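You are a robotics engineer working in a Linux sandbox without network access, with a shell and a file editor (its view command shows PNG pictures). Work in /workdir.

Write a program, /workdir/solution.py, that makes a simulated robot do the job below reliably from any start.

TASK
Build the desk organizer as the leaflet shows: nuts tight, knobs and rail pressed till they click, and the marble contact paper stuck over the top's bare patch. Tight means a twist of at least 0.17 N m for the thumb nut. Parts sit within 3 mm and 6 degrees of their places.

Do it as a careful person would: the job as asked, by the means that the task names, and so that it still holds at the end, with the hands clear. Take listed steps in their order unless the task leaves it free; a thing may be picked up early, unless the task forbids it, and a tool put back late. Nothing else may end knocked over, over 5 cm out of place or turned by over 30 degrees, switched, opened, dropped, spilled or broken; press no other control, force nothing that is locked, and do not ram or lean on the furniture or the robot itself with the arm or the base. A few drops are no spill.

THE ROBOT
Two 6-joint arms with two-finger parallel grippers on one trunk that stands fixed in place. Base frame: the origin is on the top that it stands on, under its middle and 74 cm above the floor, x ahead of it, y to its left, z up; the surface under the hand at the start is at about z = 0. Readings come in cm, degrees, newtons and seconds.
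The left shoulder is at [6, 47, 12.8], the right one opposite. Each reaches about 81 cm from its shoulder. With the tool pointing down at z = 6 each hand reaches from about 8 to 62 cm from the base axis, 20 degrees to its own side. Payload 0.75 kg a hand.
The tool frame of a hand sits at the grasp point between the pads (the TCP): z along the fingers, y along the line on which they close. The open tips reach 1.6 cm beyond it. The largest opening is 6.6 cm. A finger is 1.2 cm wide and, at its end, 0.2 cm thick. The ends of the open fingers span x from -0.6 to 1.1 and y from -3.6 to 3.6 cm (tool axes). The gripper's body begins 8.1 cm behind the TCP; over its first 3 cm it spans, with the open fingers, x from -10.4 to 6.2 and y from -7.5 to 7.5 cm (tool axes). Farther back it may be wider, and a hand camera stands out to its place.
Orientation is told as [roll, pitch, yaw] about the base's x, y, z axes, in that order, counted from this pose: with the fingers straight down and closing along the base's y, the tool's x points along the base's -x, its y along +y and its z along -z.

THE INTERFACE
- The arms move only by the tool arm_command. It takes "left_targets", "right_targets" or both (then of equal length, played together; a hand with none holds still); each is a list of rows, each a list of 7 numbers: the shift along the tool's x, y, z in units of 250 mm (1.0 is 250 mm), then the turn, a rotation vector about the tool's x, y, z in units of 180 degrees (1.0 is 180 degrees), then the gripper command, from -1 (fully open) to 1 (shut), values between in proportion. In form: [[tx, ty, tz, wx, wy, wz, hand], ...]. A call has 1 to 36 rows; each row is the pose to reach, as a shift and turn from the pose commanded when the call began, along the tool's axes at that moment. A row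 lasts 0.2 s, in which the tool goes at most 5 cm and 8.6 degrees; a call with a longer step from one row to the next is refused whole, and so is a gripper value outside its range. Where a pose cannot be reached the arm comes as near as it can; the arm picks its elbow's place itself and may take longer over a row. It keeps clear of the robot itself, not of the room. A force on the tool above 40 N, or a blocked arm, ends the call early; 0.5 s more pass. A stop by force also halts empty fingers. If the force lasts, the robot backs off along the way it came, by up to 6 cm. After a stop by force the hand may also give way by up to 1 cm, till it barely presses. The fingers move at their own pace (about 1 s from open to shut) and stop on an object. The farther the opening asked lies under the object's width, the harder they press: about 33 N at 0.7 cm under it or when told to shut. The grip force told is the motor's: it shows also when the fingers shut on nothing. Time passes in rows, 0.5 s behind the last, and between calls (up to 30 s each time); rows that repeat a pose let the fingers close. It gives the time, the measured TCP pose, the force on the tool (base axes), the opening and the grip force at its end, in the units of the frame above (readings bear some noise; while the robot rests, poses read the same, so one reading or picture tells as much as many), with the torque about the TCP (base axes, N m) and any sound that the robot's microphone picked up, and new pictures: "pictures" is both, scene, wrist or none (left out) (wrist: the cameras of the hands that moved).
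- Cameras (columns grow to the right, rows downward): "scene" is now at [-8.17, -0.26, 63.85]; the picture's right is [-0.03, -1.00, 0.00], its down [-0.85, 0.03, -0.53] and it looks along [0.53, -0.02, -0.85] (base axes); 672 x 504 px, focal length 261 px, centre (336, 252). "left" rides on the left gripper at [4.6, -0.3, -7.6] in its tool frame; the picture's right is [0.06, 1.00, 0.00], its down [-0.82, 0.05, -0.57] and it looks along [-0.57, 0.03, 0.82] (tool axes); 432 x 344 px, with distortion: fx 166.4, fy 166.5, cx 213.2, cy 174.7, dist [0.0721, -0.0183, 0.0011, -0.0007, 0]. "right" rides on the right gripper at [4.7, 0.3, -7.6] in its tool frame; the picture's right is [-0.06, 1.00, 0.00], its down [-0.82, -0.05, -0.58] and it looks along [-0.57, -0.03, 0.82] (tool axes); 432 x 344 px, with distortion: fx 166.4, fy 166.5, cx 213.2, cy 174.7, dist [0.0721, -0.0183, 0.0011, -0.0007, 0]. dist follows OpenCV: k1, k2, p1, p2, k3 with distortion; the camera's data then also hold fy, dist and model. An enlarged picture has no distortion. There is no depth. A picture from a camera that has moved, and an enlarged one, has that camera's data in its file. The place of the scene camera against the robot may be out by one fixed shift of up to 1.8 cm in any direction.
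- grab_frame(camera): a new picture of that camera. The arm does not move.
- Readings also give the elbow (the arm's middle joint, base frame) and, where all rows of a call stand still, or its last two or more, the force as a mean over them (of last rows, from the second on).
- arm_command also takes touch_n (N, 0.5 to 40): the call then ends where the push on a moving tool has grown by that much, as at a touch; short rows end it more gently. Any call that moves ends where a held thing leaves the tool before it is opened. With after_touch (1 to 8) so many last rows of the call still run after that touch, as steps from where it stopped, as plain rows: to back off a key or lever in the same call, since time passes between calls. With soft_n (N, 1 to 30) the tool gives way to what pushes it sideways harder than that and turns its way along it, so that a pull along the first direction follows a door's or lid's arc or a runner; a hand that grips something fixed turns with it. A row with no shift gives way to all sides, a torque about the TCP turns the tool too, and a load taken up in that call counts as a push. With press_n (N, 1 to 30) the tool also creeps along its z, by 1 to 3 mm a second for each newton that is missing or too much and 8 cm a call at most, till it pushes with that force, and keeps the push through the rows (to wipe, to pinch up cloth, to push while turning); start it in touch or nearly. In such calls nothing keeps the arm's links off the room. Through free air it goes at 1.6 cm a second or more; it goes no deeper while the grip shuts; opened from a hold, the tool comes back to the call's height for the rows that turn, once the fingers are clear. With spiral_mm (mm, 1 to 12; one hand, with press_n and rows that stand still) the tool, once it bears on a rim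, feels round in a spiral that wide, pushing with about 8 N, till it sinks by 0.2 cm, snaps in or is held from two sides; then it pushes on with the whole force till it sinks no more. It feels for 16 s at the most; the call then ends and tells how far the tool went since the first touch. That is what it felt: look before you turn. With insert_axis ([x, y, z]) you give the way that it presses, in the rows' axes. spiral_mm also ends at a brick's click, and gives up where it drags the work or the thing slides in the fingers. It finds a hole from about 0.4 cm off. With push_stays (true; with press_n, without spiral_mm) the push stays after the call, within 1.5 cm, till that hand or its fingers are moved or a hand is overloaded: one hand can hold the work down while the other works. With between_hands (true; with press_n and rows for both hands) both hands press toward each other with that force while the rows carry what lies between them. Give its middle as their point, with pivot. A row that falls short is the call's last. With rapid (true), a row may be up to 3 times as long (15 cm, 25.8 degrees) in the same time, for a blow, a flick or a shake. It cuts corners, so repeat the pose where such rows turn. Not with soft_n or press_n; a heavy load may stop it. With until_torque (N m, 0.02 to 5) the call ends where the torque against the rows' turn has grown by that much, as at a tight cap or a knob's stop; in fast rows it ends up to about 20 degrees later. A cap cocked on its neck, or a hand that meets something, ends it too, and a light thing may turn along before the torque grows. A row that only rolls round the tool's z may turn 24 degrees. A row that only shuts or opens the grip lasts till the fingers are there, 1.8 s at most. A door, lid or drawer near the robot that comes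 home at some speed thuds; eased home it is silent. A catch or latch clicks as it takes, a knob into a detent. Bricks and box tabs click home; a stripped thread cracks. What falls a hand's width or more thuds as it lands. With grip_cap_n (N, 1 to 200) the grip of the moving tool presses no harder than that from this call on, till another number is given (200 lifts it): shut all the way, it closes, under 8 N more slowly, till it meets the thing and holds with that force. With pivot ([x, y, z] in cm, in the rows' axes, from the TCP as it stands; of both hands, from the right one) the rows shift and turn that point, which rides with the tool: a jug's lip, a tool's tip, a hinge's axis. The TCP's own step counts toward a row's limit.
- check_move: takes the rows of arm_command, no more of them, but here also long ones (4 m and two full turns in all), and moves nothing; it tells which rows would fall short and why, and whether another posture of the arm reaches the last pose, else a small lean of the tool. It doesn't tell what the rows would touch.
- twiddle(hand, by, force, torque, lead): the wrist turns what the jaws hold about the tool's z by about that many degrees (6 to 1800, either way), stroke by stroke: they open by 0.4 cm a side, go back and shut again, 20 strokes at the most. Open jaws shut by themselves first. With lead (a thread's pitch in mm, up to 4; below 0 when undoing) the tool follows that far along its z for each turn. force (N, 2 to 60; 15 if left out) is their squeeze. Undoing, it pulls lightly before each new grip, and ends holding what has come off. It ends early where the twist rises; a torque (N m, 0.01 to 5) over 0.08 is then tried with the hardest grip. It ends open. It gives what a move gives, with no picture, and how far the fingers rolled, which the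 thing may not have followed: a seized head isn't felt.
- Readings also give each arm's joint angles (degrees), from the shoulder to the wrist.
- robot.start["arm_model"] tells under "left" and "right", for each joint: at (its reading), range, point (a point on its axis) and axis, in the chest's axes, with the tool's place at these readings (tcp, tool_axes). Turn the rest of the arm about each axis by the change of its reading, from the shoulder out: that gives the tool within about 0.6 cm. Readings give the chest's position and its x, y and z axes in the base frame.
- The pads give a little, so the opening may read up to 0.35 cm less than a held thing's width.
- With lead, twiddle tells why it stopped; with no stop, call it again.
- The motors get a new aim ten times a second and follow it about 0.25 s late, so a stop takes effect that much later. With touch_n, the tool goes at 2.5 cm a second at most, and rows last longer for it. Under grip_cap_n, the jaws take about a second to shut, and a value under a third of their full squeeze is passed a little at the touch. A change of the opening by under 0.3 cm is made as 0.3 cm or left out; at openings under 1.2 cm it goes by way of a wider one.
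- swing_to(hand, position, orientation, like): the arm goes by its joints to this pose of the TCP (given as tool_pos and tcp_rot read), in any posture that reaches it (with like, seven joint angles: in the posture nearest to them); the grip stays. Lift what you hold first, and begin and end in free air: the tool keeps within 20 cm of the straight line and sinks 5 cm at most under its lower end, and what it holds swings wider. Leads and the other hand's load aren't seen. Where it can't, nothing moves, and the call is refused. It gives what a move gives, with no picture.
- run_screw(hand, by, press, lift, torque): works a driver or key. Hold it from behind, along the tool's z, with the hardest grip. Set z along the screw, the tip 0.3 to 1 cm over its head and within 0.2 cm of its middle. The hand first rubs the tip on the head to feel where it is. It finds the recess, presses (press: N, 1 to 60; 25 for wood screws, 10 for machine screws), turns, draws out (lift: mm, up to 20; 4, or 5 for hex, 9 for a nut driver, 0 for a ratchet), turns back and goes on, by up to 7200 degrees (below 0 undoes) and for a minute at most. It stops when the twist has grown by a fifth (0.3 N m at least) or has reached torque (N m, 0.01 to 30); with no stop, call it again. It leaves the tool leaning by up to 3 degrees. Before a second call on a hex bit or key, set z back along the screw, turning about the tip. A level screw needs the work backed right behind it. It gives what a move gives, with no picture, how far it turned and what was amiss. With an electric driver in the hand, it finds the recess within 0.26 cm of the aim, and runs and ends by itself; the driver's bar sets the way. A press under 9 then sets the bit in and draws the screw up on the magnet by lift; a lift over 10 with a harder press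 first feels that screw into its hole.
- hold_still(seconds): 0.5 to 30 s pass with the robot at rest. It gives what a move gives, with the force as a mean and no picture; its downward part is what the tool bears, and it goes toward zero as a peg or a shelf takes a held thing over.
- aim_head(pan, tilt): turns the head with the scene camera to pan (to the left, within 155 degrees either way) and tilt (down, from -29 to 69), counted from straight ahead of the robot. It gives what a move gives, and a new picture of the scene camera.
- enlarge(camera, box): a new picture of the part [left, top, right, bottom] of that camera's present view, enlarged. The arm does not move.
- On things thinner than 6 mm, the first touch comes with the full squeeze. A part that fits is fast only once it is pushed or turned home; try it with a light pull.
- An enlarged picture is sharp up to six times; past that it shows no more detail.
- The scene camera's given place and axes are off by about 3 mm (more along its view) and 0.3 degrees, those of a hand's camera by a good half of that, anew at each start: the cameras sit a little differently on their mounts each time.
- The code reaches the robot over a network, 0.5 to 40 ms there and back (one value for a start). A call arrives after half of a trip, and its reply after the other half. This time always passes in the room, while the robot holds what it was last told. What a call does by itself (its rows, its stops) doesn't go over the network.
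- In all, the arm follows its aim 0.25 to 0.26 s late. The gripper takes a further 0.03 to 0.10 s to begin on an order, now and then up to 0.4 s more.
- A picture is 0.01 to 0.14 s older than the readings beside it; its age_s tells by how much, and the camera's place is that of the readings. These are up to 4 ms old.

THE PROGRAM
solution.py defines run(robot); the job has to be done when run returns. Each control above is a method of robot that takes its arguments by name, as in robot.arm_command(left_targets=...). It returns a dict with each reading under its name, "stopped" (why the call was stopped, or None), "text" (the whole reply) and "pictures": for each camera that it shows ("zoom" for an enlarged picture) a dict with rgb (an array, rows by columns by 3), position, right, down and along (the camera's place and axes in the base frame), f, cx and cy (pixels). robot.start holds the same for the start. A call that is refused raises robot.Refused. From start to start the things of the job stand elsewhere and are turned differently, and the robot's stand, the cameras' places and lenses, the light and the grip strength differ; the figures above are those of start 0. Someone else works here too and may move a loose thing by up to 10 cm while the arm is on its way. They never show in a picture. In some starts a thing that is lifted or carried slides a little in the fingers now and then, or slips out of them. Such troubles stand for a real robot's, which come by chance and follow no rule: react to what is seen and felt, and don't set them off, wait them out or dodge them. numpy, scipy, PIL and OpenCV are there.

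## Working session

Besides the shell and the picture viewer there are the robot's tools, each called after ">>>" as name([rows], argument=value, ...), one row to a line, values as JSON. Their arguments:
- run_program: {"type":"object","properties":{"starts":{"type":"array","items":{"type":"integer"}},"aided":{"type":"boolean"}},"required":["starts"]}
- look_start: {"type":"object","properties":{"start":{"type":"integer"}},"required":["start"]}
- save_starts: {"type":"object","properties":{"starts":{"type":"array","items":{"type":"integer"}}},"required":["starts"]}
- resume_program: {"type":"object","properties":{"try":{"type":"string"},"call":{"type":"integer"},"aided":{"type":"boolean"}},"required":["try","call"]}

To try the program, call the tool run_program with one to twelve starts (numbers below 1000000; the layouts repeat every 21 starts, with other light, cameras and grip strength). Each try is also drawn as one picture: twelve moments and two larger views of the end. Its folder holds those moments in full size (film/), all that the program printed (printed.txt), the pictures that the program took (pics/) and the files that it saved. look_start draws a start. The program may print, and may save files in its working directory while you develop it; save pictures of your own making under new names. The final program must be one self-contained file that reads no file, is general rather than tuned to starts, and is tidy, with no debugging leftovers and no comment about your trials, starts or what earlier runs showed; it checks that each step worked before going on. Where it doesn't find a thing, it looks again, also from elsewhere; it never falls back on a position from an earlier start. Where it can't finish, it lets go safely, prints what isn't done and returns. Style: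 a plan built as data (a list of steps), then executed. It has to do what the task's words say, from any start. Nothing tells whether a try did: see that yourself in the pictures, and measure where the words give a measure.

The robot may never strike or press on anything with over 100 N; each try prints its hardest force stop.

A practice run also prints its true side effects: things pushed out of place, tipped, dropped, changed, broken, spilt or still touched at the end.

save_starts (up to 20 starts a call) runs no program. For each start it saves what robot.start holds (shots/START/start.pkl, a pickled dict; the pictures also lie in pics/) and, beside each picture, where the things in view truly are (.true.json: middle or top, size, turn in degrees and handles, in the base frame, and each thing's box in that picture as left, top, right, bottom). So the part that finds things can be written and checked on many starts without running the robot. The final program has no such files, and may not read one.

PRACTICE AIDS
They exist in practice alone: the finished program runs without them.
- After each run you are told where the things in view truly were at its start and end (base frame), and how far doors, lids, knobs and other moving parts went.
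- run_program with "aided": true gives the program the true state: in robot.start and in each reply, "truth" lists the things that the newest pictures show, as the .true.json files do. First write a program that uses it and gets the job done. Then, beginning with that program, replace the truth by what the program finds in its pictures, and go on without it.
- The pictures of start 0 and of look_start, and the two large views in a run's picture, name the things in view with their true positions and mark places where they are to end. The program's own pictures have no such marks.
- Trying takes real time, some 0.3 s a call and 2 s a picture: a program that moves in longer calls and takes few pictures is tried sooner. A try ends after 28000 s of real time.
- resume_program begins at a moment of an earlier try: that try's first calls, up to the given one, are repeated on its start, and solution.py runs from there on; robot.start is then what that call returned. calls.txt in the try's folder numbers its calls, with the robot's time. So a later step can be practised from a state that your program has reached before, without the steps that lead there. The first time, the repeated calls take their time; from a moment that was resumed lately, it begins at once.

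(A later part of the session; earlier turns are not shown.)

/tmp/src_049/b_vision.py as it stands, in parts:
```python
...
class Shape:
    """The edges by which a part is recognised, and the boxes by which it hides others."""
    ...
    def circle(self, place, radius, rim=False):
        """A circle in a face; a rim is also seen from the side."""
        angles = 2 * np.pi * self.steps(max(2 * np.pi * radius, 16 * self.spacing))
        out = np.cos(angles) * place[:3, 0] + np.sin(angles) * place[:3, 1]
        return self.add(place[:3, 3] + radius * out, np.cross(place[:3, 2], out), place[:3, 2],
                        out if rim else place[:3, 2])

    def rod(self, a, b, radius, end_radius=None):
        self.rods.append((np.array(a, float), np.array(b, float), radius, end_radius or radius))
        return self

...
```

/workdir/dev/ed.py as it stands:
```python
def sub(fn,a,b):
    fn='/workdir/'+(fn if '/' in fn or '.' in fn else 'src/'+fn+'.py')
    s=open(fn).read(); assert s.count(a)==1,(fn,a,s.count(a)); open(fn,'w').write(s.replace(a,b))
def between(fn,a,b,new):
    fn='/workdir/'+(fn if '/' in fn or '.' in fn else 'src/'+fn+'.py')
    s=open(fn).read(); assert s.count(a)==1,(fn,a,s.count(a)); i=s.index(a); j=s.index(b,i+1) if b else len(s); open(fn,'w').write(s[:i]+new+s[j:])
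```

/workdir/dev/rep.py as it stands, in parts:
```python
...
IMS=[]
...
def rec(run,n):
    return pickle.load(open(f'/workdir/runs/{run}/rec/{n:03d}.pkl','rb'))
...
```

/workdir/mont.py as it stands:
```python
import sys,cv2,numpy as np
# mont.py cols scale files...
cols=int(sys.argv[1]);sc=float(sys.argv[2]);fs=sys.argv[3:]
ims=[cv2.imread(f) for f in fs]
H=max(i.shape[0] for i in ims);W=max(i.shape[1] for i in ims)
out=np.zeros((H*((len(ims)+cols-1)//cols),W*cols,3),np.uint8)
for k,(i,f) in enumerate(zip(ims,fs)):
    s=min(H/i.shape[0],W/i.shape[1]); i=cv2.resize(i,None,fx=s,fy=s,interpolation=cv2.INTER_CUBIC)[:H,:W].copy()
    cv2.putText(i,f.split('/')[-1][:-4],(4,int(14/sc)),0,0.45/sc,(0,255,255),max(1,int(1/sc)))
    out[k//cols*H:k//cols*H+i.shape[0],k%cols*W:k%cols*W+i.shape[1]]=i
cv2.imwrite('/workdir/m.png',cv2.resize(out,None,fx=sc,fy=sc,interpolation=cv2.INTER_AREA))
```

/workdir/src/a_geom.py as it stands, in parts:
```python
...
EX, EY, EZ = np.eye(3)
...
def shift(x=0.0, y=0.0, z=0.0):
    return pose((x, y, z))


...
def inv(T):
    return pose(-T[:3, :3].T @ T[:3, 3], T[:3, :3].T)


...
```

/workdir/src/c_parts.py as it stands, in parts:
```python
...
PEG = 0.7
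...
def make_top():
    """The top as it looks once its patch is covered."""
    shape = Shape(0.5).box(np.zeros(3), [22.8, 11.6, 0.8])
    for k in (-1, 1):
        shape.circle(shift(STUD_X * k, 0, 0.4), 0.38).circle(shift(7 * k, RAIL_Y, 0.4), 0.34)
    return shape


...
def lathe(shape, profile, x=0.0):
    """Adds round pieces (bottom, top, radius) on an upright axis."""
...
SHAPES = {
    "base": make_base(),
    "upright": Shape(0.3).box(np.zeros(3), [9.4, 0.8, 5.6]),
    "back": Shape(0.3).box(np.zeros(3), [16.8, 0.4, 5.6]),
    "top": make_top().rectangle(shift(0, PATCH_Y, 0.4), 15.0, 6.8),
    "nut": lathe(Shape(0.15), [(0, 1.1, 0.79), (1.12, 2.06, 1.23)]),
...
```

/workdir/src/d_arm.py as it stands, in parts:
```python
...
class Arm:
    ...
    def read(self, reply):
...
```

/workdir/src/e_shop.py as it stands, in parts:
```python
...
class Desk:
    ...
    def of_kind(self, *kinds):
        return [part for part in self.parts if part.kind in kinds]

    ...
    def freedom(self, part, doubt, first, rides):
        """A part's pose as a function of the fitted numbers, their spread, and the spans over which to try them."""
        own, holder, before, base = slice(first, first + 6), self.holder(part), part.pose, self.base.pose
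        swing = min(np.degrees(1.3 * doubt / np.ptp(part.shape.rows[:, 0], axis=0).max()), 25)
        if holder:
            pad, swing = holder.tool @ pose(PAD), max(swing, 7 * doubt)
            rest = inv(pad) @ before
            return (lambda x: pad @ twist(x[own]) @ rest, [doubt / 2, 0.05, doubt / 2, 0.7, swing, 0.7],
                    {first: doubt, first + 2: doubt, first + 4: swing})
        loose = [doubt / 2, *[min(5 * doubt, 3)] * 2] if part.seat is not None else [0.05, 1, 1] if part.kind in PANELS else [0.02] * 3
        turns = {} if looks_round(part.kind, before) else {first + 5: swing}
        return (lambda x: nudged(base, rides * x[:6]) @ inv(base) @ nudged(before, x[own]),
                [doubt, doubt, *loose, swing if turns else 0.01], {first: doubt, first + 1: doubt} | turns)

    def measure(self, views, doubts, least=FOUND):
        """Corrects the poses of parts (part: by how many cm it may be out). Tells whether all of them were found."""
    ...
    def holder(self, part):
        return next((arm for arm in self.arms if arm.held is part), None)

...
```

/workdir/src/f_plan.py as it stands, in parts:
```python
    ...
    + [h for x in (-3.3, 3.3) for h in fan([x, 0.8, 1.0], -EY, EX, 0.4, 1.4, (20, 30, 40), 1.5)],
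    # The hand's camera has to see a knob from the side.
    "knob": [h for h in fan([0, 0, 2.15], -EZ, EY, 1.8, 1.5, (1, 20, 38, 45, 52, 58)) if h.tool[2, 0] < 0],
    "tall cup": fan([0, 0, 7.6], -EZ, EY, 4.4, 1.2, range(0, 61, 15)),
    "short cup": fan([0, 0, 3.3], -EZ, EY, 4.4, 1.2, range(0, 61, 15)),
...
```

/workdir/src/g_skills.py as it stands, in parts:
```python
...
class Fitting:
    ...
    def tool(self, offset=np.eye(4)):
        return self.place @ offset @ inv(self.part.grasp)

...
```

```bash
cd /workdir/runs; python3 - <<'E' | head -c 5000
import re,glob
for f in sorted(glob.glob('049_*/notes.txt')):
    L=open(f).read().split('\n');out=[];kind=None
    for l in L:
        m=re.match(r'\s*gripped ([a-z ]+) ',l)
        if m: kind=m.group(1)
        elif kind and l.strip().startswith('measure '+kind):
            v=[float(x) for x in re.findall(r'\[([^\]]*)\]',l)[-1].split()]
            if kind in('nut','knob','upright','tall cup','short cup','rail') and (max(abs(v[0]),abs(v[2]))>.15 or abs(v[4])>2): out.append(f'{kind[:4]}({v[0]:.2f},{v[2]:.2f},{v[4]:.1f})')
            kind=None
    print(f[4:12],*out)
E
sed -n 1,282p ../src/d_arm.py
```

```text
start11/ nut(-0.04,0.10,2.8) rail(0.21,-0.22,-0.5) rail(-0.08,0.20,2.1)
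start12/ upri(0.11,0.08,-2.1) rail(0.24,0.42,1.1) knob(-0.09,0.19,-1.2) nut(-0.00,0.15,3.2) nut(-0.05,-0.04,3.4)
start13/ nut(0.01,-0.01,2.2) nut(0.07,-0.10,2.5) nut(0.01,-0.06,2.2) rail(0.25,-0.08,0.5) knob(-0.37,0.73,4.9) knob(0.00,0.05,4.0)
start14/ upri(-0.04,-0.03,-3.2) nut(0.05,-0.10,2.4) rail(0.30,-0.06,0.2) knob(-0.04,0.43,4.5) knob(-0.08,0.30,17.6)
start19/
start2/n rail(-0.01,0.47,-0.3)
start3/n
start4/n shor(-0.50,0.47,-11.1) nut(0.02,-0.09,3.2) nut(-0.00,-0.07,3.3) rail(0.04,-0.21,0.5)
start5/n upri(0.37,0.06,1.5) nut(0.01,-0.06,2.5) rail(0.24,0.27,-7.4)
start6/n rail(0.13,0.29,-1.5) nut(-0.01,0.00,2.7) nut(-0.01,0.05,2.9)
start7/n nut(-0.08,0.11,-7.6) nut(0.05,-0.08,2.3) knob(0.07,0.05,2.1) knob(0.04,-0.02,7.1) shor(0.09,-0.11,3.8)
start8/n
from c_parts import *


# ----------------------------------------------------------------------------
# One arm: its calibration, its bulk, and moves that make up for sag and friction.
# ----------------------------------------------------------------------------

OPEN = 6.6
PAD = np.array([0.3, 0.0, 0.8])
TIP = np.array([0.35, 0.0, 1.6])
CORNERS = np.array(list(itertools.product((-1, 1), repeat=3)), float)
# A finger in sections: z, x from, x to, and its inner and outer face counted from the pad.
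FINGER = np.array([[1.6, -0.2, 0.85, 0.0, 0.25], [0.6, -0.6, 1.1, 0.0, 0.6], [-1.5, -1.3, 1.5, 0.2, 1.5],
                   [-4.5, -2.6, 2.5, 0.4, 2.6], [-6.5, -3.4, 2.9, 0.4, 2.9], [-8.1, -2.6, 2.4, 0.4, 2.9]])
# The rest of the hand, as boxes from corner to corner: slide, camera, camera mount and wrist.
HAND_BOXES = np.array([[[-2.8, -7.5, -11.3], [3.0, 7.5, -8.1]], [[3.0, -1.4, -9.8], [6.2, 1.4, -7.2]],
                       [[-10.9, -2.6, -14.5], [-2.8, 2.6, -9.6]], [[-3.0, -2.8, -23.0], [2.8, 2.8, -11.3]]])


class Trouble(Exception):
    """A step did not go as meant."""


class OutOfReach(Trouble):
    """An arm cannot go on in its posture."""


def finger_points(opening, side, levels=FINGER[:, 0]):
    low, high, inner, outer = (np.interp(-levels, -FINGER[:, 0], FINGER[:, k]) for k in range(1, 5))
    return np.concatenate([np.column_stack([x, side * (opening / 2 + y), levels])
                           for x in (low, (low + high) / 2, high) for y in (inner, outer)])


HAND_POINTS = np.concatenate([grid_points(low, high, 1.9) for low, high in HAND_BOXES])


@functools.lru_cache(maxsize=None)
def hand_points(opening):
    """Points all over the hand, and the room that each of them needs."""
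    levels = np.array([1.6, 1.1, 0.6, 0.0, -0.7, -1.5, -2.4, -3.4, -4.5, -5.5, -6.5])
    fingers = np.concatenate([finger_points(opening, side, levels) for side in (-1, 1)])
    return np.concatenate([fingers, HAND_POINTS]), np.append(0.025 * (1.6 - fingers[:, 2]), [0.8] * len(HAND_POINTS))


def beam(a, b, half_width):
    """The box around a link from a to b."""
    return frame((a + b) / 2, b - a, cross(EZ, b - a) + 1e-6), np.array([half_width, half_width, norm(b - a) / 2])


def tolerance(axis, across, along, angle):
    """Weights for errors in a pose: one for so many cm across or along an axis, or for so many degrees."""
    weights = np.diag([1 / across] * 3 + [1 / angle] * 3)
    weights[:3, :3] += np.outer(axis, axis) * (1 / along - 1 / across)
    return weights


class Arm:
    # Unknowns of the calibration: joint offsets, shift and tilt of the arm's foot, pose of its camera.
    SPREAD = np.array([1.2, 0.6, 0.5, 3.5, 2.5, 2.5, 0.25, 0.25, 0.25, 0.1, 0.1, 0.17, 0.17, 0.25, 0.17, 0.17, 0.17])
    # Degrees by which each joint trails its command: through friction, and per newton metre of weight.
    BAND = np.array([0.2, 0.55, 0.3, 0.08, 0.06, 0.27])
    GIVE = np.array([0.35, 0.16, 0.16, 0.7, 0.45, 1.0])
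    REST = np.array([-20.0, -25.0, 92.0, 0.0, 110.0, 0.0])

    def __init__(self, robot, name):
        self.robot, self.name = robot, name
        start = robot.start
        self.kin = Kinematics(start["arm_model"][name], np.array(start["chest position"]))
        self.errors = np.zeros(len(self.SPREAD))
        self.held = self.hold = self.exit = self.partner = None
        self.shunned = []
        self.heard = ""
        self.read(start)
        self.mount = inv(self.kin.forward(self.q)) @ camera_pose(start["pictures"][name])
        self.opening = OPEN
        self.forget_aim()

    # -- where it is --

    def read(self, reply):
        axes = Rotation.from_euler("xyz", reply[self.name + "_tcp_rot"], degrees=True).as_matrix()
        self.q = np.array(reply[self.name + "_joint angles"], float)[Kinematics.JOINTS]
        finer = self.kin.nearest(pose(reply[self.name + "_tool_pos"], axes) @ TOOL_DOWN, self.q)
        if finer is not None and np.abs(finer - self.q).max() < 3:
            self.q = finer
        self.width = reply[self.name + "_grip_width"]
        self.heard += " ".join(line for line in reply["text"].splitlines() if line.startswith("heard"))
        self.tool = self.tool_at(self.q)
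        if self.held:
            self.held.pose = self.tool @ self.held.grasp

    def foot(self, errors):
        return twist(np.append(errors[6:11], 0))

    def tool_at(self, q, errors=None):
        errors = self.errors if errors is None else errors
        return self.foot(errors) @ self.kin.forward(q + errors[:6])

    def camera_in_hand(self, errors=None):
        return self.mount @ twist((self.errors if errors is None else errors)[11:])

    def postures(self, T, margin=5.0):
        found = [q - self.errors[:6] for q in self.kin.postures(inv(self.foot(self.errors)) @ T, margin)]
        return [q for q in found if q[2] > 22 and self.kin.slack(q) > margin / 2]

    def solve(self, T, near, within=100):
        """The joint angles for a pose close to the posture near, or None."""
        found = [q for q in self.postures(T, 1.0) if np.abs(q - near).max() < within]
        return min(found, key=lambda q: norm(q - near), default=None)

    def follow(self, poses, q):
        """Joint angles along straight lines through the poses, or None where they cannot be reached."""
        path, last = [], self.tool_at(q)
        for T in poses:
            distance, angle = gap(last, T)
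            count = int(max(distance / 2.5, angle / 8)) + 1
            for k in range(count):
                q = self.solve(blend(last, T, (k + 1) / count), q)
                if q is None:
                    return None
                path.append(q)
            last = T
        return path

    def links(self, q):
        _, points, _ = self.kin.chain(q + self.errors[:6])
        return [beam(points[1], points[2], 4.5), beam(points[2], points[3], 3.6)]

    def body(self, q, local):
        """These points of the hand and twelve along the forearm, in a posture; and a few along the middle of both."""
        tool, joints, _ = self.kin.chain(q + self.errors[:6])
        tool = self.foot(self.errors) @ tool
        forearm = np.linspace(joints[2], apply(tool, [0, 0, -20]), 12)
        return np.vstack([apply(tool, local), forearm]), np.vstack([forearm, apply(tool, [[0, 0, -11], [0, 0, -3]])])

    def boxes(self, q=None):
        """The boxes that the arm fills now, or in a posture."""
        q, reach = self.q if q is None else q, self.width / 2 + 2.5
        corners = [*HAND_BOXES, [[-2.6, -reach, -8.1], [2.5, reach, -1.5]],
                   [[-1, 1.3 - reach, -1.5], [1.3, reach - 1.3, 1.6]]]
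        tool = self.tool_at(q)
        return [(tool @ pose(np.mean(c, axis=0)), np.ptp(c, axis=0) / 2) for c in corners] + self.links(q)

    # -- moving --

    def sag(self, q):
        tool, points, axes = self.kin.chain(q)
        centres = np.array([(points[1] + 2 * points[2]) / 3, 0.4 * points[2] + 0.6 * points[3],
                            points[3] + 9 * tool[:3, 2]])
        weights = np.array([7.8, 7.2, 7.4]) * (np.arange(6)[:, None] <= [1, 2, 4])
        levers = (weights[..., None] * (centres - points[:, None])).sum(axis=1) / 100
        return -self.GIVE * (axes[:, 0] * levers[:, 1] - axes[:, 1] * levers[:, 0])

    def forget_aim(self):
        """After a call that chose its own way, the last command is taken to be where the arm rests."""
        self.goal, self.side, self.bias = self.q.copy(), np.zeros(6), np.zeros(6)
        self.aim = self.kin.forward(self.q - self.sag(self.q))
        self.aim_known = False

    def send(self, aims, **options):
        """One call with these commanded poses as its rows."""
        grip = float(np.clip(1 - 2 * self.opening / OPEN, -1, 1))
        rows = [(twist_of(inv(self.aim) @ T) / [25, 25, 25, 180, 180, 180]).tolist() + [grip] for T in aims]
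        reply = self.robot.arm_command(**{self.name + "_targets": rows}, **options)
        self.aim = aims[-1]
        if "hand out of reach" in reply["text"]:
            reply["stopped"] = reply["stopped"] or "it fell short"
        for arm in (self, self.partner):
            arm.read(reply)
        if reply["stopped"] or "press_n" in options:
            self.forget_aim()
        if "now the measured one" in (reply["stopped"] or ""):
            self.aim = self.kin.forward(self.q)
        return reply

    def play(self, path, speed=22.0, rest=0, exact=False, **options):
        """Runs through a list of joint angles at speed cm/s at most."""
        aims, place = [], self.kin.forward(self.goal)
        path, lengths = np.array([self.goal, *path]), [0.0]
        for before, q, pace in zip(path, path[1:], np.resize(speed, len(path))):
            last, place = place, self.kin.forward(q)
            distance, angle = gap(last, place)
            lengths.append(lengths[-1] + max(distance / (0.2 * pace), angle / 7.5, np.abs(q - before).max() / 10, 1e-6))
            lengths[-1] = np.ceil(lengths[-1]) if exact else lengths[-1]
        for length in np.linspace(0, lengths[-1], int(np.ceil(lengths[-1])) + 1)[1:]:
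            q = np.array([np.interp(length, lengths, column) for column in path.T])
            self.side = np.clip(self.side + (q - self.goal) / 0.03, -1, 1)
            self.bias *= np.exp(-np.abs(q - self.goal).max() / 30)
            self.goal = q
            last, aim = aims[-1] if aims else self.aim, self.kin.forward(q - self.sag(q) + self.BAND * self.side + self.bias)
            distance, angle = gap(last, aim)
            count = int(max(distance / 4.9, angle / 8.5)) + 1
            aims += [blend(last, aim, (k + 1) / count) for k in range(count)]
        aims += aims[-1:] * rest
        for first in range(0, len(aims), 36):
            reply = self.send(aims[first:first + 36], **options)
            if reply["stopped"] and not options:
                raise (OutOfReach if "short" in reply["stopped"] else Trouble)(f"the {self.name} arm was stopped: {reply['stopped']}")
            if reply["stopped"]:
                break
        return reply

    def swing(self, q):
        aim = self.kin.forward(q - self.sag(q))
        angles = Rotation.from_matrix((aim @ TOOL_DOWN)[:3, :3]).as_euler("xyz", degrees=True)
        self.read(self.robot.swing_to(hand=self.name, position=aim[:3, 3].tolist(), orientation=angles.tolist(),
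                                      like=np.insert(q, 2, 0).tolist()))
        self.forget_aim()
        self.goal, self.aim, self.aim_known = q.copy(), aim, True

    def move(self, *poses, speed=10.0, **options):
        """Goes in straight lines through the poses."""
        path = self.follow(poses, self.goal)
        if path is None:
            raise OutOfReach(f"the {self.name} arm does not reach that far")
        return self.play(path, speed, exact=True, **options)

    def levers(self, point):
        """Shift of a point of the tool, and turn of the tool, for a degree at each joint."""
        jacobian = self.kin.jacobian(self.q + self.errors[:6])
        jacobian[:3] += np.radians(np.cross(jacobian[3:].T, self.tool[:3, :3] @ point)).T
        return jacobian

    def surest_step(self, change, point, weights):
        """The joint step for a small change of pose that leaves the least to the joints' friction."""
        choices, levers, wanted = [], weights @ self.levers(point), weights @ change
        for moved in itertools.product((0, 1), (0, 1), (0, 1), (1,), (1,), (0, 1)):
            effect = levers * moved
            step = np.linalg.solve(effect.T @ effect + 0.3 * np.eye(6), effect.T @ wanted)
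            doubt = (0.03 + 0.3 * self.BAND * (step * self.side < 0)) * norm(effect, axis=0)
            choices.append((norm(wanted - effect @ step) ** 2 + doubt @ doubt, step))
        return min(choices, key=lambda choice: choice[0])[1]

    def take_stock(self):
        """Learns from where the joints have come to rest how far they trail their commands."""
        if np.greater(gap(self.tool_at(self.goal), self.tool), (1.5, 5)).any():
            raise Trouble(f"something is in the way of the {self.name} arm")
        self.bias = np.clip(self.bias + self.goal - self.q, -1.5, 1.5)
        self.goal = self.q.copy()

    def settle(self, T, point, weights, tries=4):
        """Nudges the arm till a point of the tool is where the pose T puts it."""
        for _ in range(tries):
            miss = np.concatenate([apply(T, point) - apply(self.tool, point), rotvec_of(T @ inv(self.tool))])
            self.take_stock()
            if np.abs(weights @ miss).max() < 1:
                return
            self.play([self.q + self.surest_step(miss, point, weights)], rest=1)

    def nudge(self, point, changes, weights):
        """Shifts a point of the tool and turns the tool by a few small amounts, all counted from the present goal."""
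        steps = [self.surest_step(np.resize(np.append(change, [0] * 3), 6), point, weights) for change in changes]
        self.play([self.goal + step for step in steps], speed=2, exact=True)

    def back_off(self, distance):
        """Draws the hand back along its fingers, as straight as the arm can."""
        path = self.follow([self.tool @ shift(z=-distance)], self.goal)
        change = np.append(-distance * self.tool[:3, 2], np.zeros(3))
        self.play(path or [self.q + self.surest_step(change, TIP, tolerance(EZ, 0.2, 0.2, 3))], 6)

    def push(self, point, force, rows=4):
        """Winds up the joints so that a point of the tool pushes with this force; the next move ends it."""
        wind = self.GIVE * (force @ self.levers(point)[:3]) / np.radians(100)
        aim = self.kin.forward(self.q - self.sag(self.q) + self.bias + wind + self.BAND * np.clip(10 * wind, -1, 1))
        self.goal = self.q.copy()
        return self.send([blend(self.aim, aim, (k + 1) / rows) for k in range(rows)])

    @property
    def rolled(self):
        return self.kin.sense * self.q[5]

    def roll(self, angle, step=22.0, **options):
        """Turns the hand about its own axis."""
        count = int(abs(angle) / step) + 1
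        self.goal[5] += self.kin.sense * angle
        self.side[5] = np.sign(self.kin.sense * angle)
        return self.send([self.aim @ turn(EZ, angle * (k + 1) / count) for k in range(count)], **options)

    def grip(self, opening, **options):
        self.opening = opening
        self.send([self.aim] * 2, **options)
        return self.width
```

```bash
cd /workdir/dev; cat > /tmp/e.py <<'E'
from ed import *
sub('f_plan','''    # The hand's camera has to see a knob from the side.
    "knob": [h for h in fan([0, 0, 2.15], -EZ, EY, 1.8, 1.5, (1, 20, 38, 45, 52, 58)) if h.tool[2, 0] < 0],
''','''    # It is best for the hand's camera to see a knob from the side.
    "knob": [replace(h, cost=h.cost + 2.5 * (h.tool[2, 0] > 0)) for h in fan([0, 0, 2.15], -EZ, EY, 1.8, 1.5, (1, 20, 38, 45, 52, 58, 64))],
''')
sub('e_shop','''            rest = inv(pad) @ before
''','''            rest = inv(pad) @ before
            # Seen end-on, the tilt of a knob cannot be told.
            swing = 0.4 if part.kind == "knob" and rest[0, 2] > 0.3 else swing
''')
E
python3 - < /tmp/e.py; sed -n 1,276p ../src/b_vision.py | sed -n 130,276p; cat rep.py
```

```text
    def join(self, other, place):
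        """Adds the edges of another shape."""
        points, *directions = other.rows.transpose(1, 0, 2) @ place[:3, :3].T
        return self.add(points + place[:3, 3], *directions)

    def blocks(self, place, margin=0.1):
        return [(place @ box, half + margin) for box, half in self.boxes]

    def outline(self, eye):
        """Points and tangents of the edges in sight, and the way out where an edge bounds the part."""
        points, tangents, face_a, face_b = self.rows.transpose(1, 0, 2)
        sight = unit(eye - points)
        a, b = (sight * face_a).sum(1), (sight * face_b).sum(1)
        keep = (np.maximum(a, b) > 0.02) & ((np.minimum(a, b) <= 0) | (np.minimum(a, b) > 0.08))
        outward = (face_a + face_b) * (np.minimum(a, b) <= 0)[:, None]
        parts = [(points[keep], tangents[keep], outward[keep])]
        for start, end, radius, end_radius in self.rods:
            axis, share = unit(end - start), self.steps(norm(end - start))
            across = eye - start - axis * (axis @ (eye - start))
            level = radius + (end_radius - radius) * (axis @ (eye - start)) / norm(end - start)
            near = level / max(norm(across), 1e-6)
            for side in (-1, 1) if abs(near) < 0.9 else ():
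                out = near * unit(across) + side * np.sqrt(1 - near ** 2) * np.cross(axis, unit(across))
                first, last = start + radius * out, end + end_radius * out
                parts.append(np.broadcast_arrays(first + share * (last - first), unit(last - first), out))
        points, tangents, outward = (np.concatenate(column) for column in zip(*parts))
        keep = ~behind_boxes(points, eye, self.blocks(np.eye(4), -0.02))
        return points[keep], tangents[keep], outward[keep]


@dataclass
class Sighting:
    """One shape in one view. place and camera give their poses from the numbers being fitted."""
    view: View
    shape: Shape
    place: object
    camera: object = None
    blocks: list = field(default_factory=list)
    colour: object = None
    own: list = None
    count: int = 0
    support: float = 0.0

    def relative(self, x):
        return inv(self.camera(x) if self.camera else self.view.pose) @ self.place(x)

    def search(self, x, reach):
        """Looks for edges across the outline, up to reach cm to either side of it."""
        view, T = self.view, self.relative(x)
        eye = inv(T)[:3, 3]
        points, tangents, outward = self.shape.outline(eye)
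        seen = apply(T, points)
        pixels = view.pixels(seen)
        along = view.pixels(apply(T, points + 0.01 * tangents)) - pixels
        keep = view.holds(pixels, 4) & (seen[:, 2] > 1) & (norm(along, axis=1) > 0.002 * view.f / seen[:, 2])
        keep &= ~behind_boxes(apply(self.place(x), points + 0.3 * unit(eye - points)), apply(self.place(x), eye), self.blocks)
        if view.masked is not None and keep.any():
            keep &= sample(view.masked, pixels) == 0
        self.points, self.origins, self.count = points[keep], pixels[keep], int(keep.sum())
        if not self.count:
            return
        self.scale = view.f / np.median(seen[keep, 2])
        self.reach = reach = int(np.clip(reach * self.scale + 0.5, 3, 60))
        along = unit(along[keep])
        self.normals = along[:, ::-1] * [1, -1]
        side = np.sign(((view.pixels(apply(T, self.points + 0.01 * outward[keep])) - self.origins)
                        * self.normals).sum(1).round(7))
        self.normals[side < 0] *= -1
        offsets = np.arange(-reach - 3, reach + 3.1, 0.5 if reach < 8 else 1.0)
        lines = self.origins[:, None] + offsets[:, None] * self.normals[:, None]
        profile = np.mean([sample(view.log, lines + k * along[:, None]) for k in (-1.5, 0, 1.5)], axis=0)
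        slope = np.gradient(profile, offsets, axis=1)
        grey = slope.mean(axis=2, keepdims=True)
        steep = np.sqrt(grey[..., 0] ** 2 + 3 * ((slope - grey) ** 2).sum(axis=2))
        before, after = np.roll(steep, 1, axis=1), np.roll(steep, -1, axis=1)
        strength = np.tanh(steep / 0.06) * (steep > 0.012) * (steep >= before) * (steep > after)
        strength *= (np.abs(offsets) <= reach) * (0.4 + 0.6 * steep / (steep.max(axis=1, keepdims=True) + 1e-9))
        if self.colour:
            match, step = shows(self.colour, profile), int(2.5 / (offsets[1] - offsets[0]))
            inner, outer = np.roll(match, step, axis=1), np.roll(match, -step, axis=1)
            strength *= np.where(side[:, None] == 0, np.maximum(inner, outer), inner * (1 - 0.5 * outer))
        best = np.argsort(-strength, axis=1)[:, :6]
        peak = offsets + (offsets[1] - offsets[0]) * (before - after) / np.minimum(2 * (before + after - 2 * steep), -1e-9)
        self.offsets = np.clip(np.take_along_axis(peak, best, 1), -reach - 1, reach + 1)
        self.strength = np.take_along_axis(strength, best, 1)

    def linearised(self, x):
        """How far the outline has moved across itself since the search, and how each number moves it."""
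        def across(numbers):
            return ((self.view.pixels(apply(self.relative(numbers), self.points)) - self.origins) * self.normals).sum(1)

        now, jacobian = across(x), np.zeros((self.count, len(x)))
        for k in self.own or range(len(x)):
            jacobian[:, k] = (across(x + 1e-3 * (np.arange(len(x)) == k)) - now) / 1e-3
        return now, jacobian

    def equations(self, x, share):
        """Normal equations that draw the outline to the edges found within this share of the reach."""
        if not self.count:
            self.support = 0.0
            return 0.0, 0.0
        now, jacobian = self.linearised(x)
        blur = max(share * self.reach, 0.8)
        misses = self.offsets - now[:, None]
        odds = self.strength * np.exp(-0.5 * (misses / blur) ** 2)
        self.miss = (odds ** 2 * misses).sum(1) / ((odds ** 2).sum(1) + 1e-30)
        self.trust = odds.max(1) / (odds.max(1) + 0.08)
        self.support = float(np.mean(self.trust > 0.4))
        weighted = jacobian * (self.trust / (4 * blur ** 2))[:, None]
        return weighted.T @ jacobian, weighted.T @ self.miss


def support(sightings):
    """The share of the outlines that lies on edges."""
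    return sum(s.support * s.count for s in sightings) / (sum(s.count for s in sightings) + 3)


def fit(sightings, spread, reaches, start=None):
    """The numbers, expected within spread of zero, at which the shapes lie on their edges; and how well they are known."""
    prior = np.diag(1 / np.square(np.asarray(spread, float)))
    x = np.zeros(len(prior)) if start is None else np.array(start, float)
    for reach in reaches:
        for sighting in sightings:
            sighting.search(x, reach)
        for share in (0.55, 0.37, 0.25):
            equations = [sighting.equations(x, share) for sighting in sightings]
            information = sum(e[0] for e in equations) + 0 * prior
            x = x + np.linalg.solve(information + prior, sum(e[1] for e in equations) - prior @ x)
    return x, information


def scan(sightings, x, spans, reach):
    """Tries all values of some numbers (index: span) that move the outline by up to reach cm, and keeps the best."""
    grid = np.array(list(itertools.product(np.linspace(-1, 1, 15), repeat=len(spans))), np.float32)
    steps, score = grid * np.float32(list(spans.values())), 0 * grid[:, 0]
    for sighting in sightings:
        sighting.search(x, 1.3 * reach)
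        if sighting.count:
            skip = 1 + sighting.count // 70
            moved = steps @ np.float32(sighting.linearised(x)[1][::skip, list(spans)]).T
            misses = np.float32(sighting.offsets[::skip].T[:, None]) - moved
            width = np.float32(max(1.5, 0.15 * reach * sighting.scale))
            score += skip * (np.float32(sighting.strength[::skip].T[:, None]) / (1 + (misses / width) ** 2)).max(0).sum(1)
    x = x.copy()
    x[list(spans)] += steps[np.argmax((score + 1) * (1 - 0.03 * (grid ** 2).sum(1)))]
    return x
import sys;sys.path.insert(0,'/workdir/dev')
from util import *
import e_shop
IMS=[]
def show(ss,x):
    vs=[]
    for s in ss:
        if not any(s.view is v for v in vs): vs.append(s.view)
    for v in vs: IMS.append(draw([s for s in ss if s.view is v],x,1.5 if v.size[0]<500 else 1))
e_shop.SHOW=show
def rec(run,n):
    return pickle.load(open(f'/workdir/runs/{run}/rec/{n:03d}.pkl','rb'))
def rect(v,T,xr,yr,s=150,step=.2):
    xs=np.arange(xr[0],xr[1],1/s);ys=np.arange(yr[1],yr[0],-1/s)
    P=np.stack([*np.meshgrid(xs,ys),np.zeros((len(ys),len(xs)))],-1)
    im=cv2.remap(v.rgb[...,::-1].copy(),v.project(apply(T,P)).astype(np.float32),None,cv2.INTER_CUBIC);o=im.copy()
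    for k in range(-100,100):
        c=(255,255,0) if k%5 else (0,0,255)
        cv2.line(o,(int((k*step-xr[0])*s),0),(int((k*step-xr[0])*s),9999),c);cv2.line(o,(0,int((yr[1]-k*step)*s)),(9999,int((yr[1]-k*step)*s)),c)
    return cv2.addWeighted(im,.7,o,.3,0)
if __name__=='__main__':
    for n in sys.argv[2:]:
        desk,views,doubts=rec(sys.argv[1],int(n));desk.measure(views,doubts)
    mont(IMS,3)
```

```bash
cd /workdir; for r in 14 7 13; do awk '/^#### 14/,/^#### 16/' runs/049_start$r/notes.txt | grep -E "fit|measure knob|gripped" | head -22 | sed 's/  */ /g' | cut -c1-120 | tr '\n' ' ' | sed 's/\[fit/\n[fit/g'; echo; done
```

```text
 
[fit 376 call 1137]  
[fit 377 call 1138]  measure knob 0.92 [130] [-0. -0. -0. -0. -0. 0.]  
[fit 378 call 1139]  
[fit 379 call 1139]  
[fit 380 call 1140]  measure knob 0.92 [110] [-0. 0.17 -0. 0. -0. 0. ]  
[fit 381 call 1143]  measure knob 0.98 [105, 108] [-0.11 0.1 -0. 0. -0. 0. ]  gripped knob 1.62 [ 0.05 -0.11 0.03 -0.1 -0.34 0.17]  
[fit 383 call 1153]  measure knob 0.87 [41, 11] [-0.04 -0.01 0.43 0.09 4.49 0.08]  
[fit 385 call 1160]  measure knob 0.88 [22, 1] [-0.07 -0.02 0.05 0.02 10.86 -0. ]  
[fit 387 call 1169]  measure knob 0.75 [26, 78, 38] [-0.04 -0.04 0.1 1.22 2.42 0.62]  
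[fit 390 call 1182]  measure knob 0.72 [26, 68, 10] [ 0.01 -0.01 -0.04 0.78 1.69 0.37]  File "/workdir/src/h_steps.py", line 335, in fit_knob  
[fit 394 call 1190]  
[fit 395 call 1191]  measure knob 0.92 [130] [ 0. -0. -0. -0. -0. 0.] 
 
[fit 401 call 991]  
[fit 402 call 992]  
[fit 403 call 992]  measure knob 0.93 [131] [ 0. -0. -0. -0. -0. 0.]  
[fit 404 call 993]  
[fit 405 call 994]  measure knob 0.92 [130] [-0. 0. -0. 0. -0. 0.]  
[fit 406 call 997]  measure knob 0.92 [103, 117] [-0.03 -0.06 -0.01 0. 0. 0. ]  gripped knob 1.64 [ 0.1 0.02 0.03 0.05 0.2 -0.12]  
[fit 408 call 1006]  measure knob 0.81 [41, 51] [ 0.07 0.01 0.05 -0.08 2.12 -0.08]  
[fit 410 call 1010]  measure knob 0.89 [25, 0] [-0.05 -0.02 0.09 -0.01 13.29 -0.01]  
[fit 412 call 1020]  measure knob 0.92 [45, 82, 6] [ 0.03 0.01 -0.02 -0.06 -13.48 -0.05]  
[fit 415 call 1034]  measure knob 0.9 [35, 29, 0] [-0.02 0.01 0.01 -0.1 4.76 -0.09]  
[fit 418 call 1040]  measure knob 0.94 [139] [-0.19 0. -0.26 0.06 0.93 0.7 ]  
[fit 419 call 1042]  
[fit 420 call 1043] 
 
[fit 323 call 935]  
[fit 324 call 936]  measure knob 0.9 [128] [ 0. -0. -0. -0. -0. -0.]  
[fit 325 call 937]  
[fit 326 call 937]  
[fit 327 call 938]  measure knob 0.95 [126] [ 0. -0. -0. 0. -0. 0.]  
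[fit 328 call 941]  measure knob 0.96 [108, 128] [-0. -0.04 -0.01 0. -0. 0. ]  gripped knob 1.63 [-0.1 -0.01 0.06 -0.46 -0.4 -0.2 ]  
[fit 330 call 951]  measure knob 0.9 [37, 1] [-0.37 -0. 0.73 0.07 4.86 0.07]  
[fit 332 call 958]  measure knob 0.77 [27, 5] [-0.1 0.02 -0. -0.09 9.56 -0.05]  
[fit 334 call 968]  measure knob 0.68 [18, 28, 14] [ 0.03 0.03 -0.15 -0.33 8.09 -0.15]  
[fit 338 call 978]  
[fit 339 call 979]  
[fit 340 call 979]  
[fit 341 call 980]  measure knob 0.96 [126] [ 0. -0. -0. 0. -0. 0.]  
[fit 343 call 989] 
```

```bash
cd /workdir; python3 mont.py 4 0.6 runs/049_start14/fits/{382,383,384,385}.jpg runs/049_start7/fits/{407,408,409,410}.jpg runs/049_start13/fits/{329,330,331,332}.jpg 2>&1 | tail -1; ls runs/049_start14/fits | sed -n 380,388p
```

```text
383.jpg
384.jpg
385.jpg
386.jpg
387.jpg
388.jpg
389.jpg
390.jpg
391.jpg
```

View /workdir/m.png

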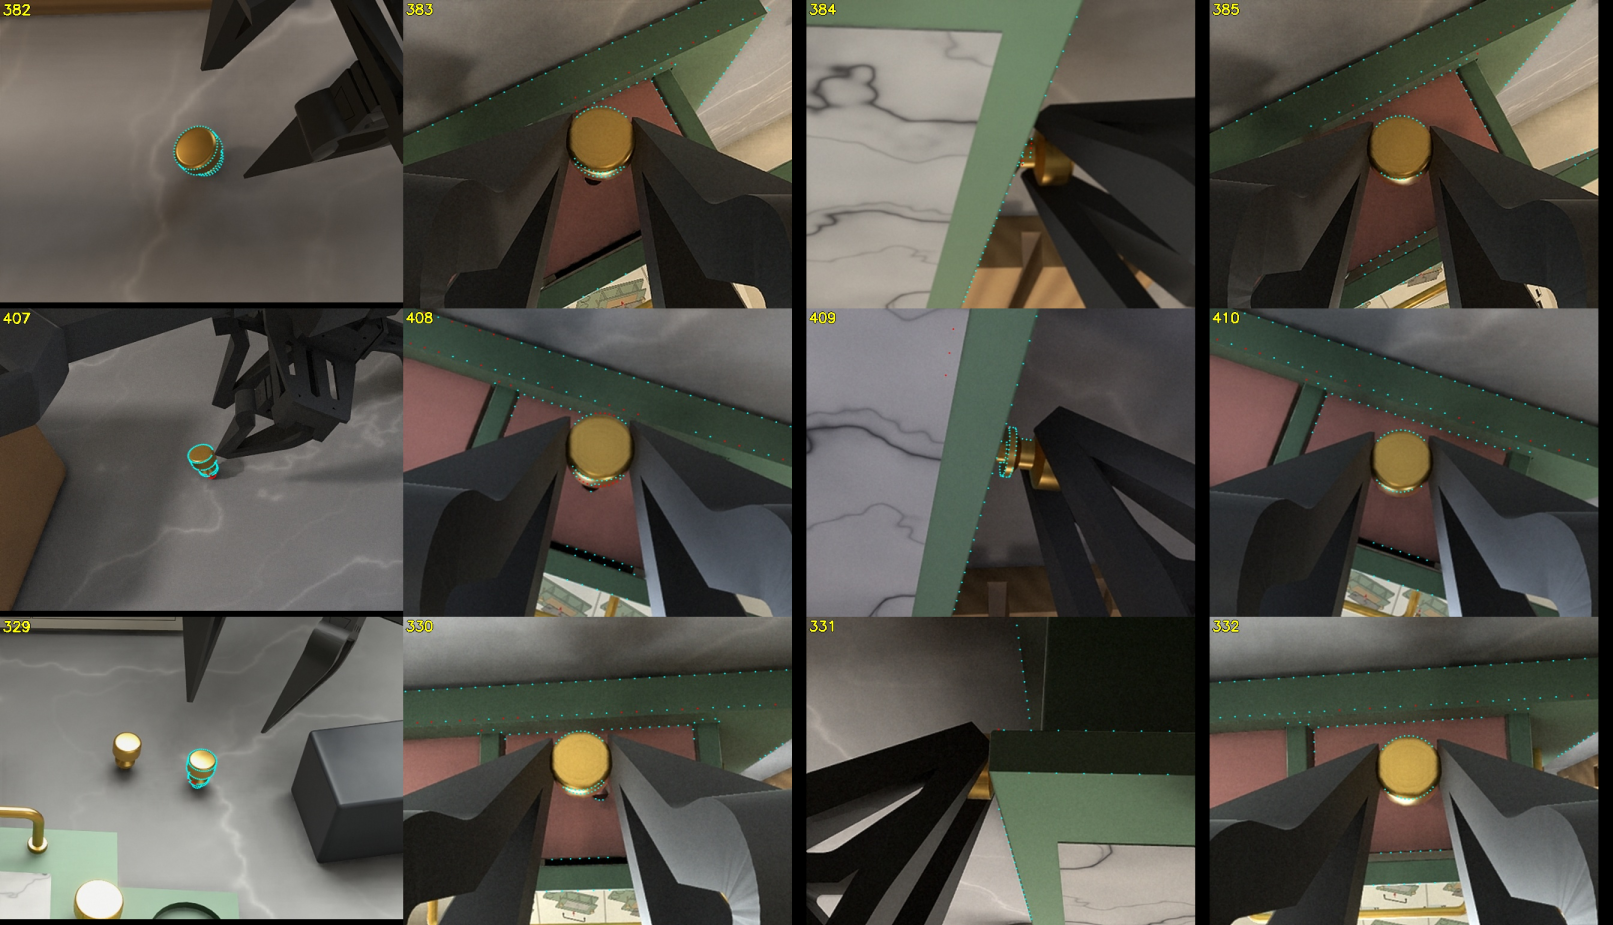

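```bash
cd /workdir/dev; cat > /tmp/t.py <<'E'
import sys;sys.path.insert(0,'/workdir/dev')
from rep import *
import c_parts
old=SHAPES['knob']
def mk(top,r,R=0.88): return lathe(Shape(0.12), [(0.05, PEG, 0.29), (PEG, 0.9, 0.65), (1.72, top, R)]).rod([0, 0, 1.1], [0, 0, 1.7], 0.4).circle(shift(z=2.58),r)
for name,sh in (('old',old),('a',mk(2.47,.78)),('b',mk(2.5,.8,.9))):
  print(name);IMS.clear()
  for run,ns in (('049_start14',(383,385,387)),('049_start7',(408,410,412)),('049_start13',(330,332,334))):
    g=None
    for n in ns:
        desk,views,doubts=rec(run,n);k=[p for p in doubts if p.kind=='knob'][0];k.shape=sh;arm=desk.holder(k)
        k.grasp=inv(arm.hold.tool);k.pose=arm.tool@k.grasp;doubts[k]=1.3
        for p in desk.of_kind('top'): p.shape=make_top()
        e_shop.note=lambda *w: w[1]=='knob' and print('  ',n,round(w[2],2),w[3],w[4].round(2))
        desk.measure(views,doubts)
E
python3 /tmp/t.py 2>&1 | head -c 4000
```

```text
old
   383 0.82 [55, 8] [-0.06 -0.01  0.43  0.16 -0.03  0.16]
   385 0.95 [58, 1] [-0.27 -0.02  0.87  0.03  0.18  0.03]
   387 0.87 [51, 79, 57] [ 0.05  0.03  0.16 -0.27 -0.04 -0.27]
   408 0.76 [52, 46] [-0.01  0.01  0.1   0.02  0.19  0.02]
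   410 0.95 [54, 0] [-0.37  0.01  0.76  0.05 -0.01  0.05]
   412 0.88 [52, 82, 7] [-0.08  0.01  0.13 -0.14  0.19 -0.14]
   330 0.89 [56, 2] [-0.32 -0.02  0.77  0.11 -0.06  0.11]
   332 0.77 [55, 7] [-0.23 -0.01  0.5   0.12 -0.02  0.12]
   334 0.81 [54, 20, 26] [-0.14  0.    0.34 -0.02 -0.01 -0.02]
a
   383 0.91 [82, 10] [-0.04 -0.01  0.37  0.16  0.09  0.16]
   385 0.88 [82, 0] [-0.16 -0.    0.69  0.16  0.12  0.16]
   387 0.9 [77, 79, 62] [ 0.05 -0.    0.14 -0.69  0.13 -0.69]
   408 0.86 [80, 49] [-0.02 -0.    0.05 -0.12  0.28 -0.12]
   410 0.89 [80, 0] [-0.14 -0.01  0.31 -0.04  0.25 -0.04]
   412 0.9 [80, 82, 8] [-0.05 -0.    0.09 -0.16  0.25 -0.17]
   330 0.88 [81, 1] [-0.13  0.01  0.39  0.25  0.19  0.25]
   332 0.79 [77, 7] [-0.05  0.02  0.18  0.17 -0.06  0.17]
   334 0.81 [78, 18, 26] [-0.08  0.01  0.25  0.13 -0.01  0.13]
b
   383 0.83 [79, 8] [-0.07 -0.01  0.38 -0.01  0.17 -0.01]
   385 0.89 [79, 1] [-0.22 -0.    0.8   0.08  0.1   0.08]
   387 0.84 [74, 79, 56] [ 0.04 -0.01  0.15 -0.81  0.16 -0.82]
   408 0.76 [74, 47] [-0.03  0.    0.07 -0.03  0.05 -0.03]
   410 0.94 [78, 0] [-0.24  0.    0.49 -0.05  0.23 -0.05]
   412 0.93 [70, 83, 8] [-0.06  0.    0.1  -0.06  0.01 -0.06]
   330 0.88 [77, 2] [-0.22  0.01  0.57  0.19  0.15  0.19]
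   332 0.77 [78, 10] [-0.16  0.01  0.39  0.19 -0.13  0.19]
   334 0.82 [77, 18, 27] [-0.11  0.02  0.3   0.14 -0.13  0.14]
```

```bash
cd /workdir/dev; python3 - <<'E'
s=open('/tmp/t.py').read()
s=s.replace("for name,sh in (('old',old),('a',mk(2.47,.78)),('b',mk(2.5,.8,.9))):","""def mk2(r):
    s=lathe(Shape(0.12), [(0.05, PEG, 0.29), (PEG, 0.9, 0.65), (1.72, 2.58, r)]);s.rods.pop();return s.rod([0, 0, 1.1], [0, 0, 1.7], 0.4).rod([0,0,1.8],[0,0,2.5],.88)
for name,sh in (('c',mk2(.8)),('d',mk2(.83))):""")
s+="\nmont([IMS[k] for k in (0,2,7,9,14,16)],3)\n"
open('/tmp/t.py','w').write(s)
E
python3 /tmp/t.py 2>&1 | head -c 4000; sed -n 85,130p ../src/b_vision.py
```

```text
c
   383 0.91 [66, 11] [-0.01 -0.02  0.29 -0.02  0.16 -0.02]
   385 0.85 [65, 0] [-0.04 -0.02  0.41  0.14  0.17  0.14]
   387 0.89 [64, 79, 53] [ 0.06 -0.02  0.17 -0.6   0.09 -0.6 ]
   408 0.94 [64, 51] [-0.   -0.01  0.04 -0.04  0.23 -0.04]
   410 0.94 [65, 0] [-0.07 -0.01  0.16 -0.01  0.21 -0.01]
   412 0.91 [64, 83, 7] [-0.04  0.01  0.12 -0.26  0.24 -0.26]
   330 0.85 [64, 1] [-0.06  0.01  0.24  0.3   0.15  0.3 ]
   332 0.78 [65, 10] [ 0.02  0.03  0.06  0.14 -0.    0.14]
   334 0.82 [64, 16, 25] [-0.05  0.01  0.17  0.01 -0.11  0.01]
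d
   383 0.93 [64, 9] [-0.05 -0.02  0.36 -0.05  0.18 -0.05]
   385 0.88 [64, 1] [-0.15 -0.02  0.63  0.04  0.15  0.05]
   387 0.89 [62, 80, 54] [ 0.05 -0.01  0.19 -0.57  0.1  -0.58]
   408 0.9 [61, 49] [-0.03  0.    0.1   0.03  0.1   0.03]
   410 0.96 [64, 0] [-0.19 -0.    0.39  0.01  0.11  0.01]
   412 0.93 [61, 82, 7] [-0.05  0.01  0.14 -0.14  0.17 -0.14]
   330 0.9 [64, 1] [-0.16  0.    0.44  0.16  0.1   0.16]
   332 0.74 [63, 7] [-0.15  0.01  0.37  0.02 -0.11  0.02]
   334 0.84 [63, 20, 25] [-0.12 -0.01  0.3  -0.12  0.04 -0.12]
        self.spacing = spacing
        self.rows = np.zeros((0, 4, 3))
        self.rods = []
        self.boxes = []

    def add(self, points, tangents, face_a, face_b):
        self.rows = np.concatenate([self.rows, np.stack(np.broadcast_arrays(points, tangents, face_a, face_b), 1)])
        return self

    def steps(self, length):
        count = max(2, int(round(length / self.spacing)))
        return ((np.arange(count) + 0.5) / count)[:, None]

    def line(self, a, b, face_a, face_b):
        a, b = np.array(a, float), np.array(b, float)
        return self.add(a + self.steps(norm(b - a)) * (b - a), unit(b - a), face_a, face_b)

    def rectangle(self, place, width, height):
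        """An outline that lies in a face, which looks along the z axis of place."""
        corners = apply(place, np.array([[-1, -1, 0], [1, -1, 0], [1, 1, 0], [-1, 1, 0]]) * [width / 2, height / 2, 0])
        for k in range(4):
            self.line(corners[k - 1], corners[k], place[:3, 2], place[:3, 2])
        return self

    def circle(self, place, radius, rim=False):
        """A circle in a face; a rim is also seen from the side."""
        angles = 2 * np.pi * self.steps(max(2 * np.pi * radius, 16 * self.spacing))
        out = np.cos(angles) * place[:3, 0] + np.sin(angles) * place[:3, 1]
        return self.add(place[:3, 3] + radius * out, np.cross(place[:3, 2], out), place[:3, 2],
                        out if rim else place[:3, 2])

    def rod(self, a, b, radius, end_radius=None):
        self.rods.append((np.array(a, float), np.array(b, float), radius, end_radius or radius))
        return self

    def solid(self, centre, size):
        self.boxes.append((pose(centre), np.array(size, float) / 2))
        return self

    def box(self, centre, size):
        half = np.diag(size) / 2
        for k, s, t in itertools.product(range(3), (-1, 1), (-1, 1)):
            middle = centre + s * half[k - 1] + t * half[k - 2]
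            self.line(middle - half[k], middle + half[k], s * unit(half[k - 1]), t * unit(half[k - 2]))
        return self.solid(centre, size)
```

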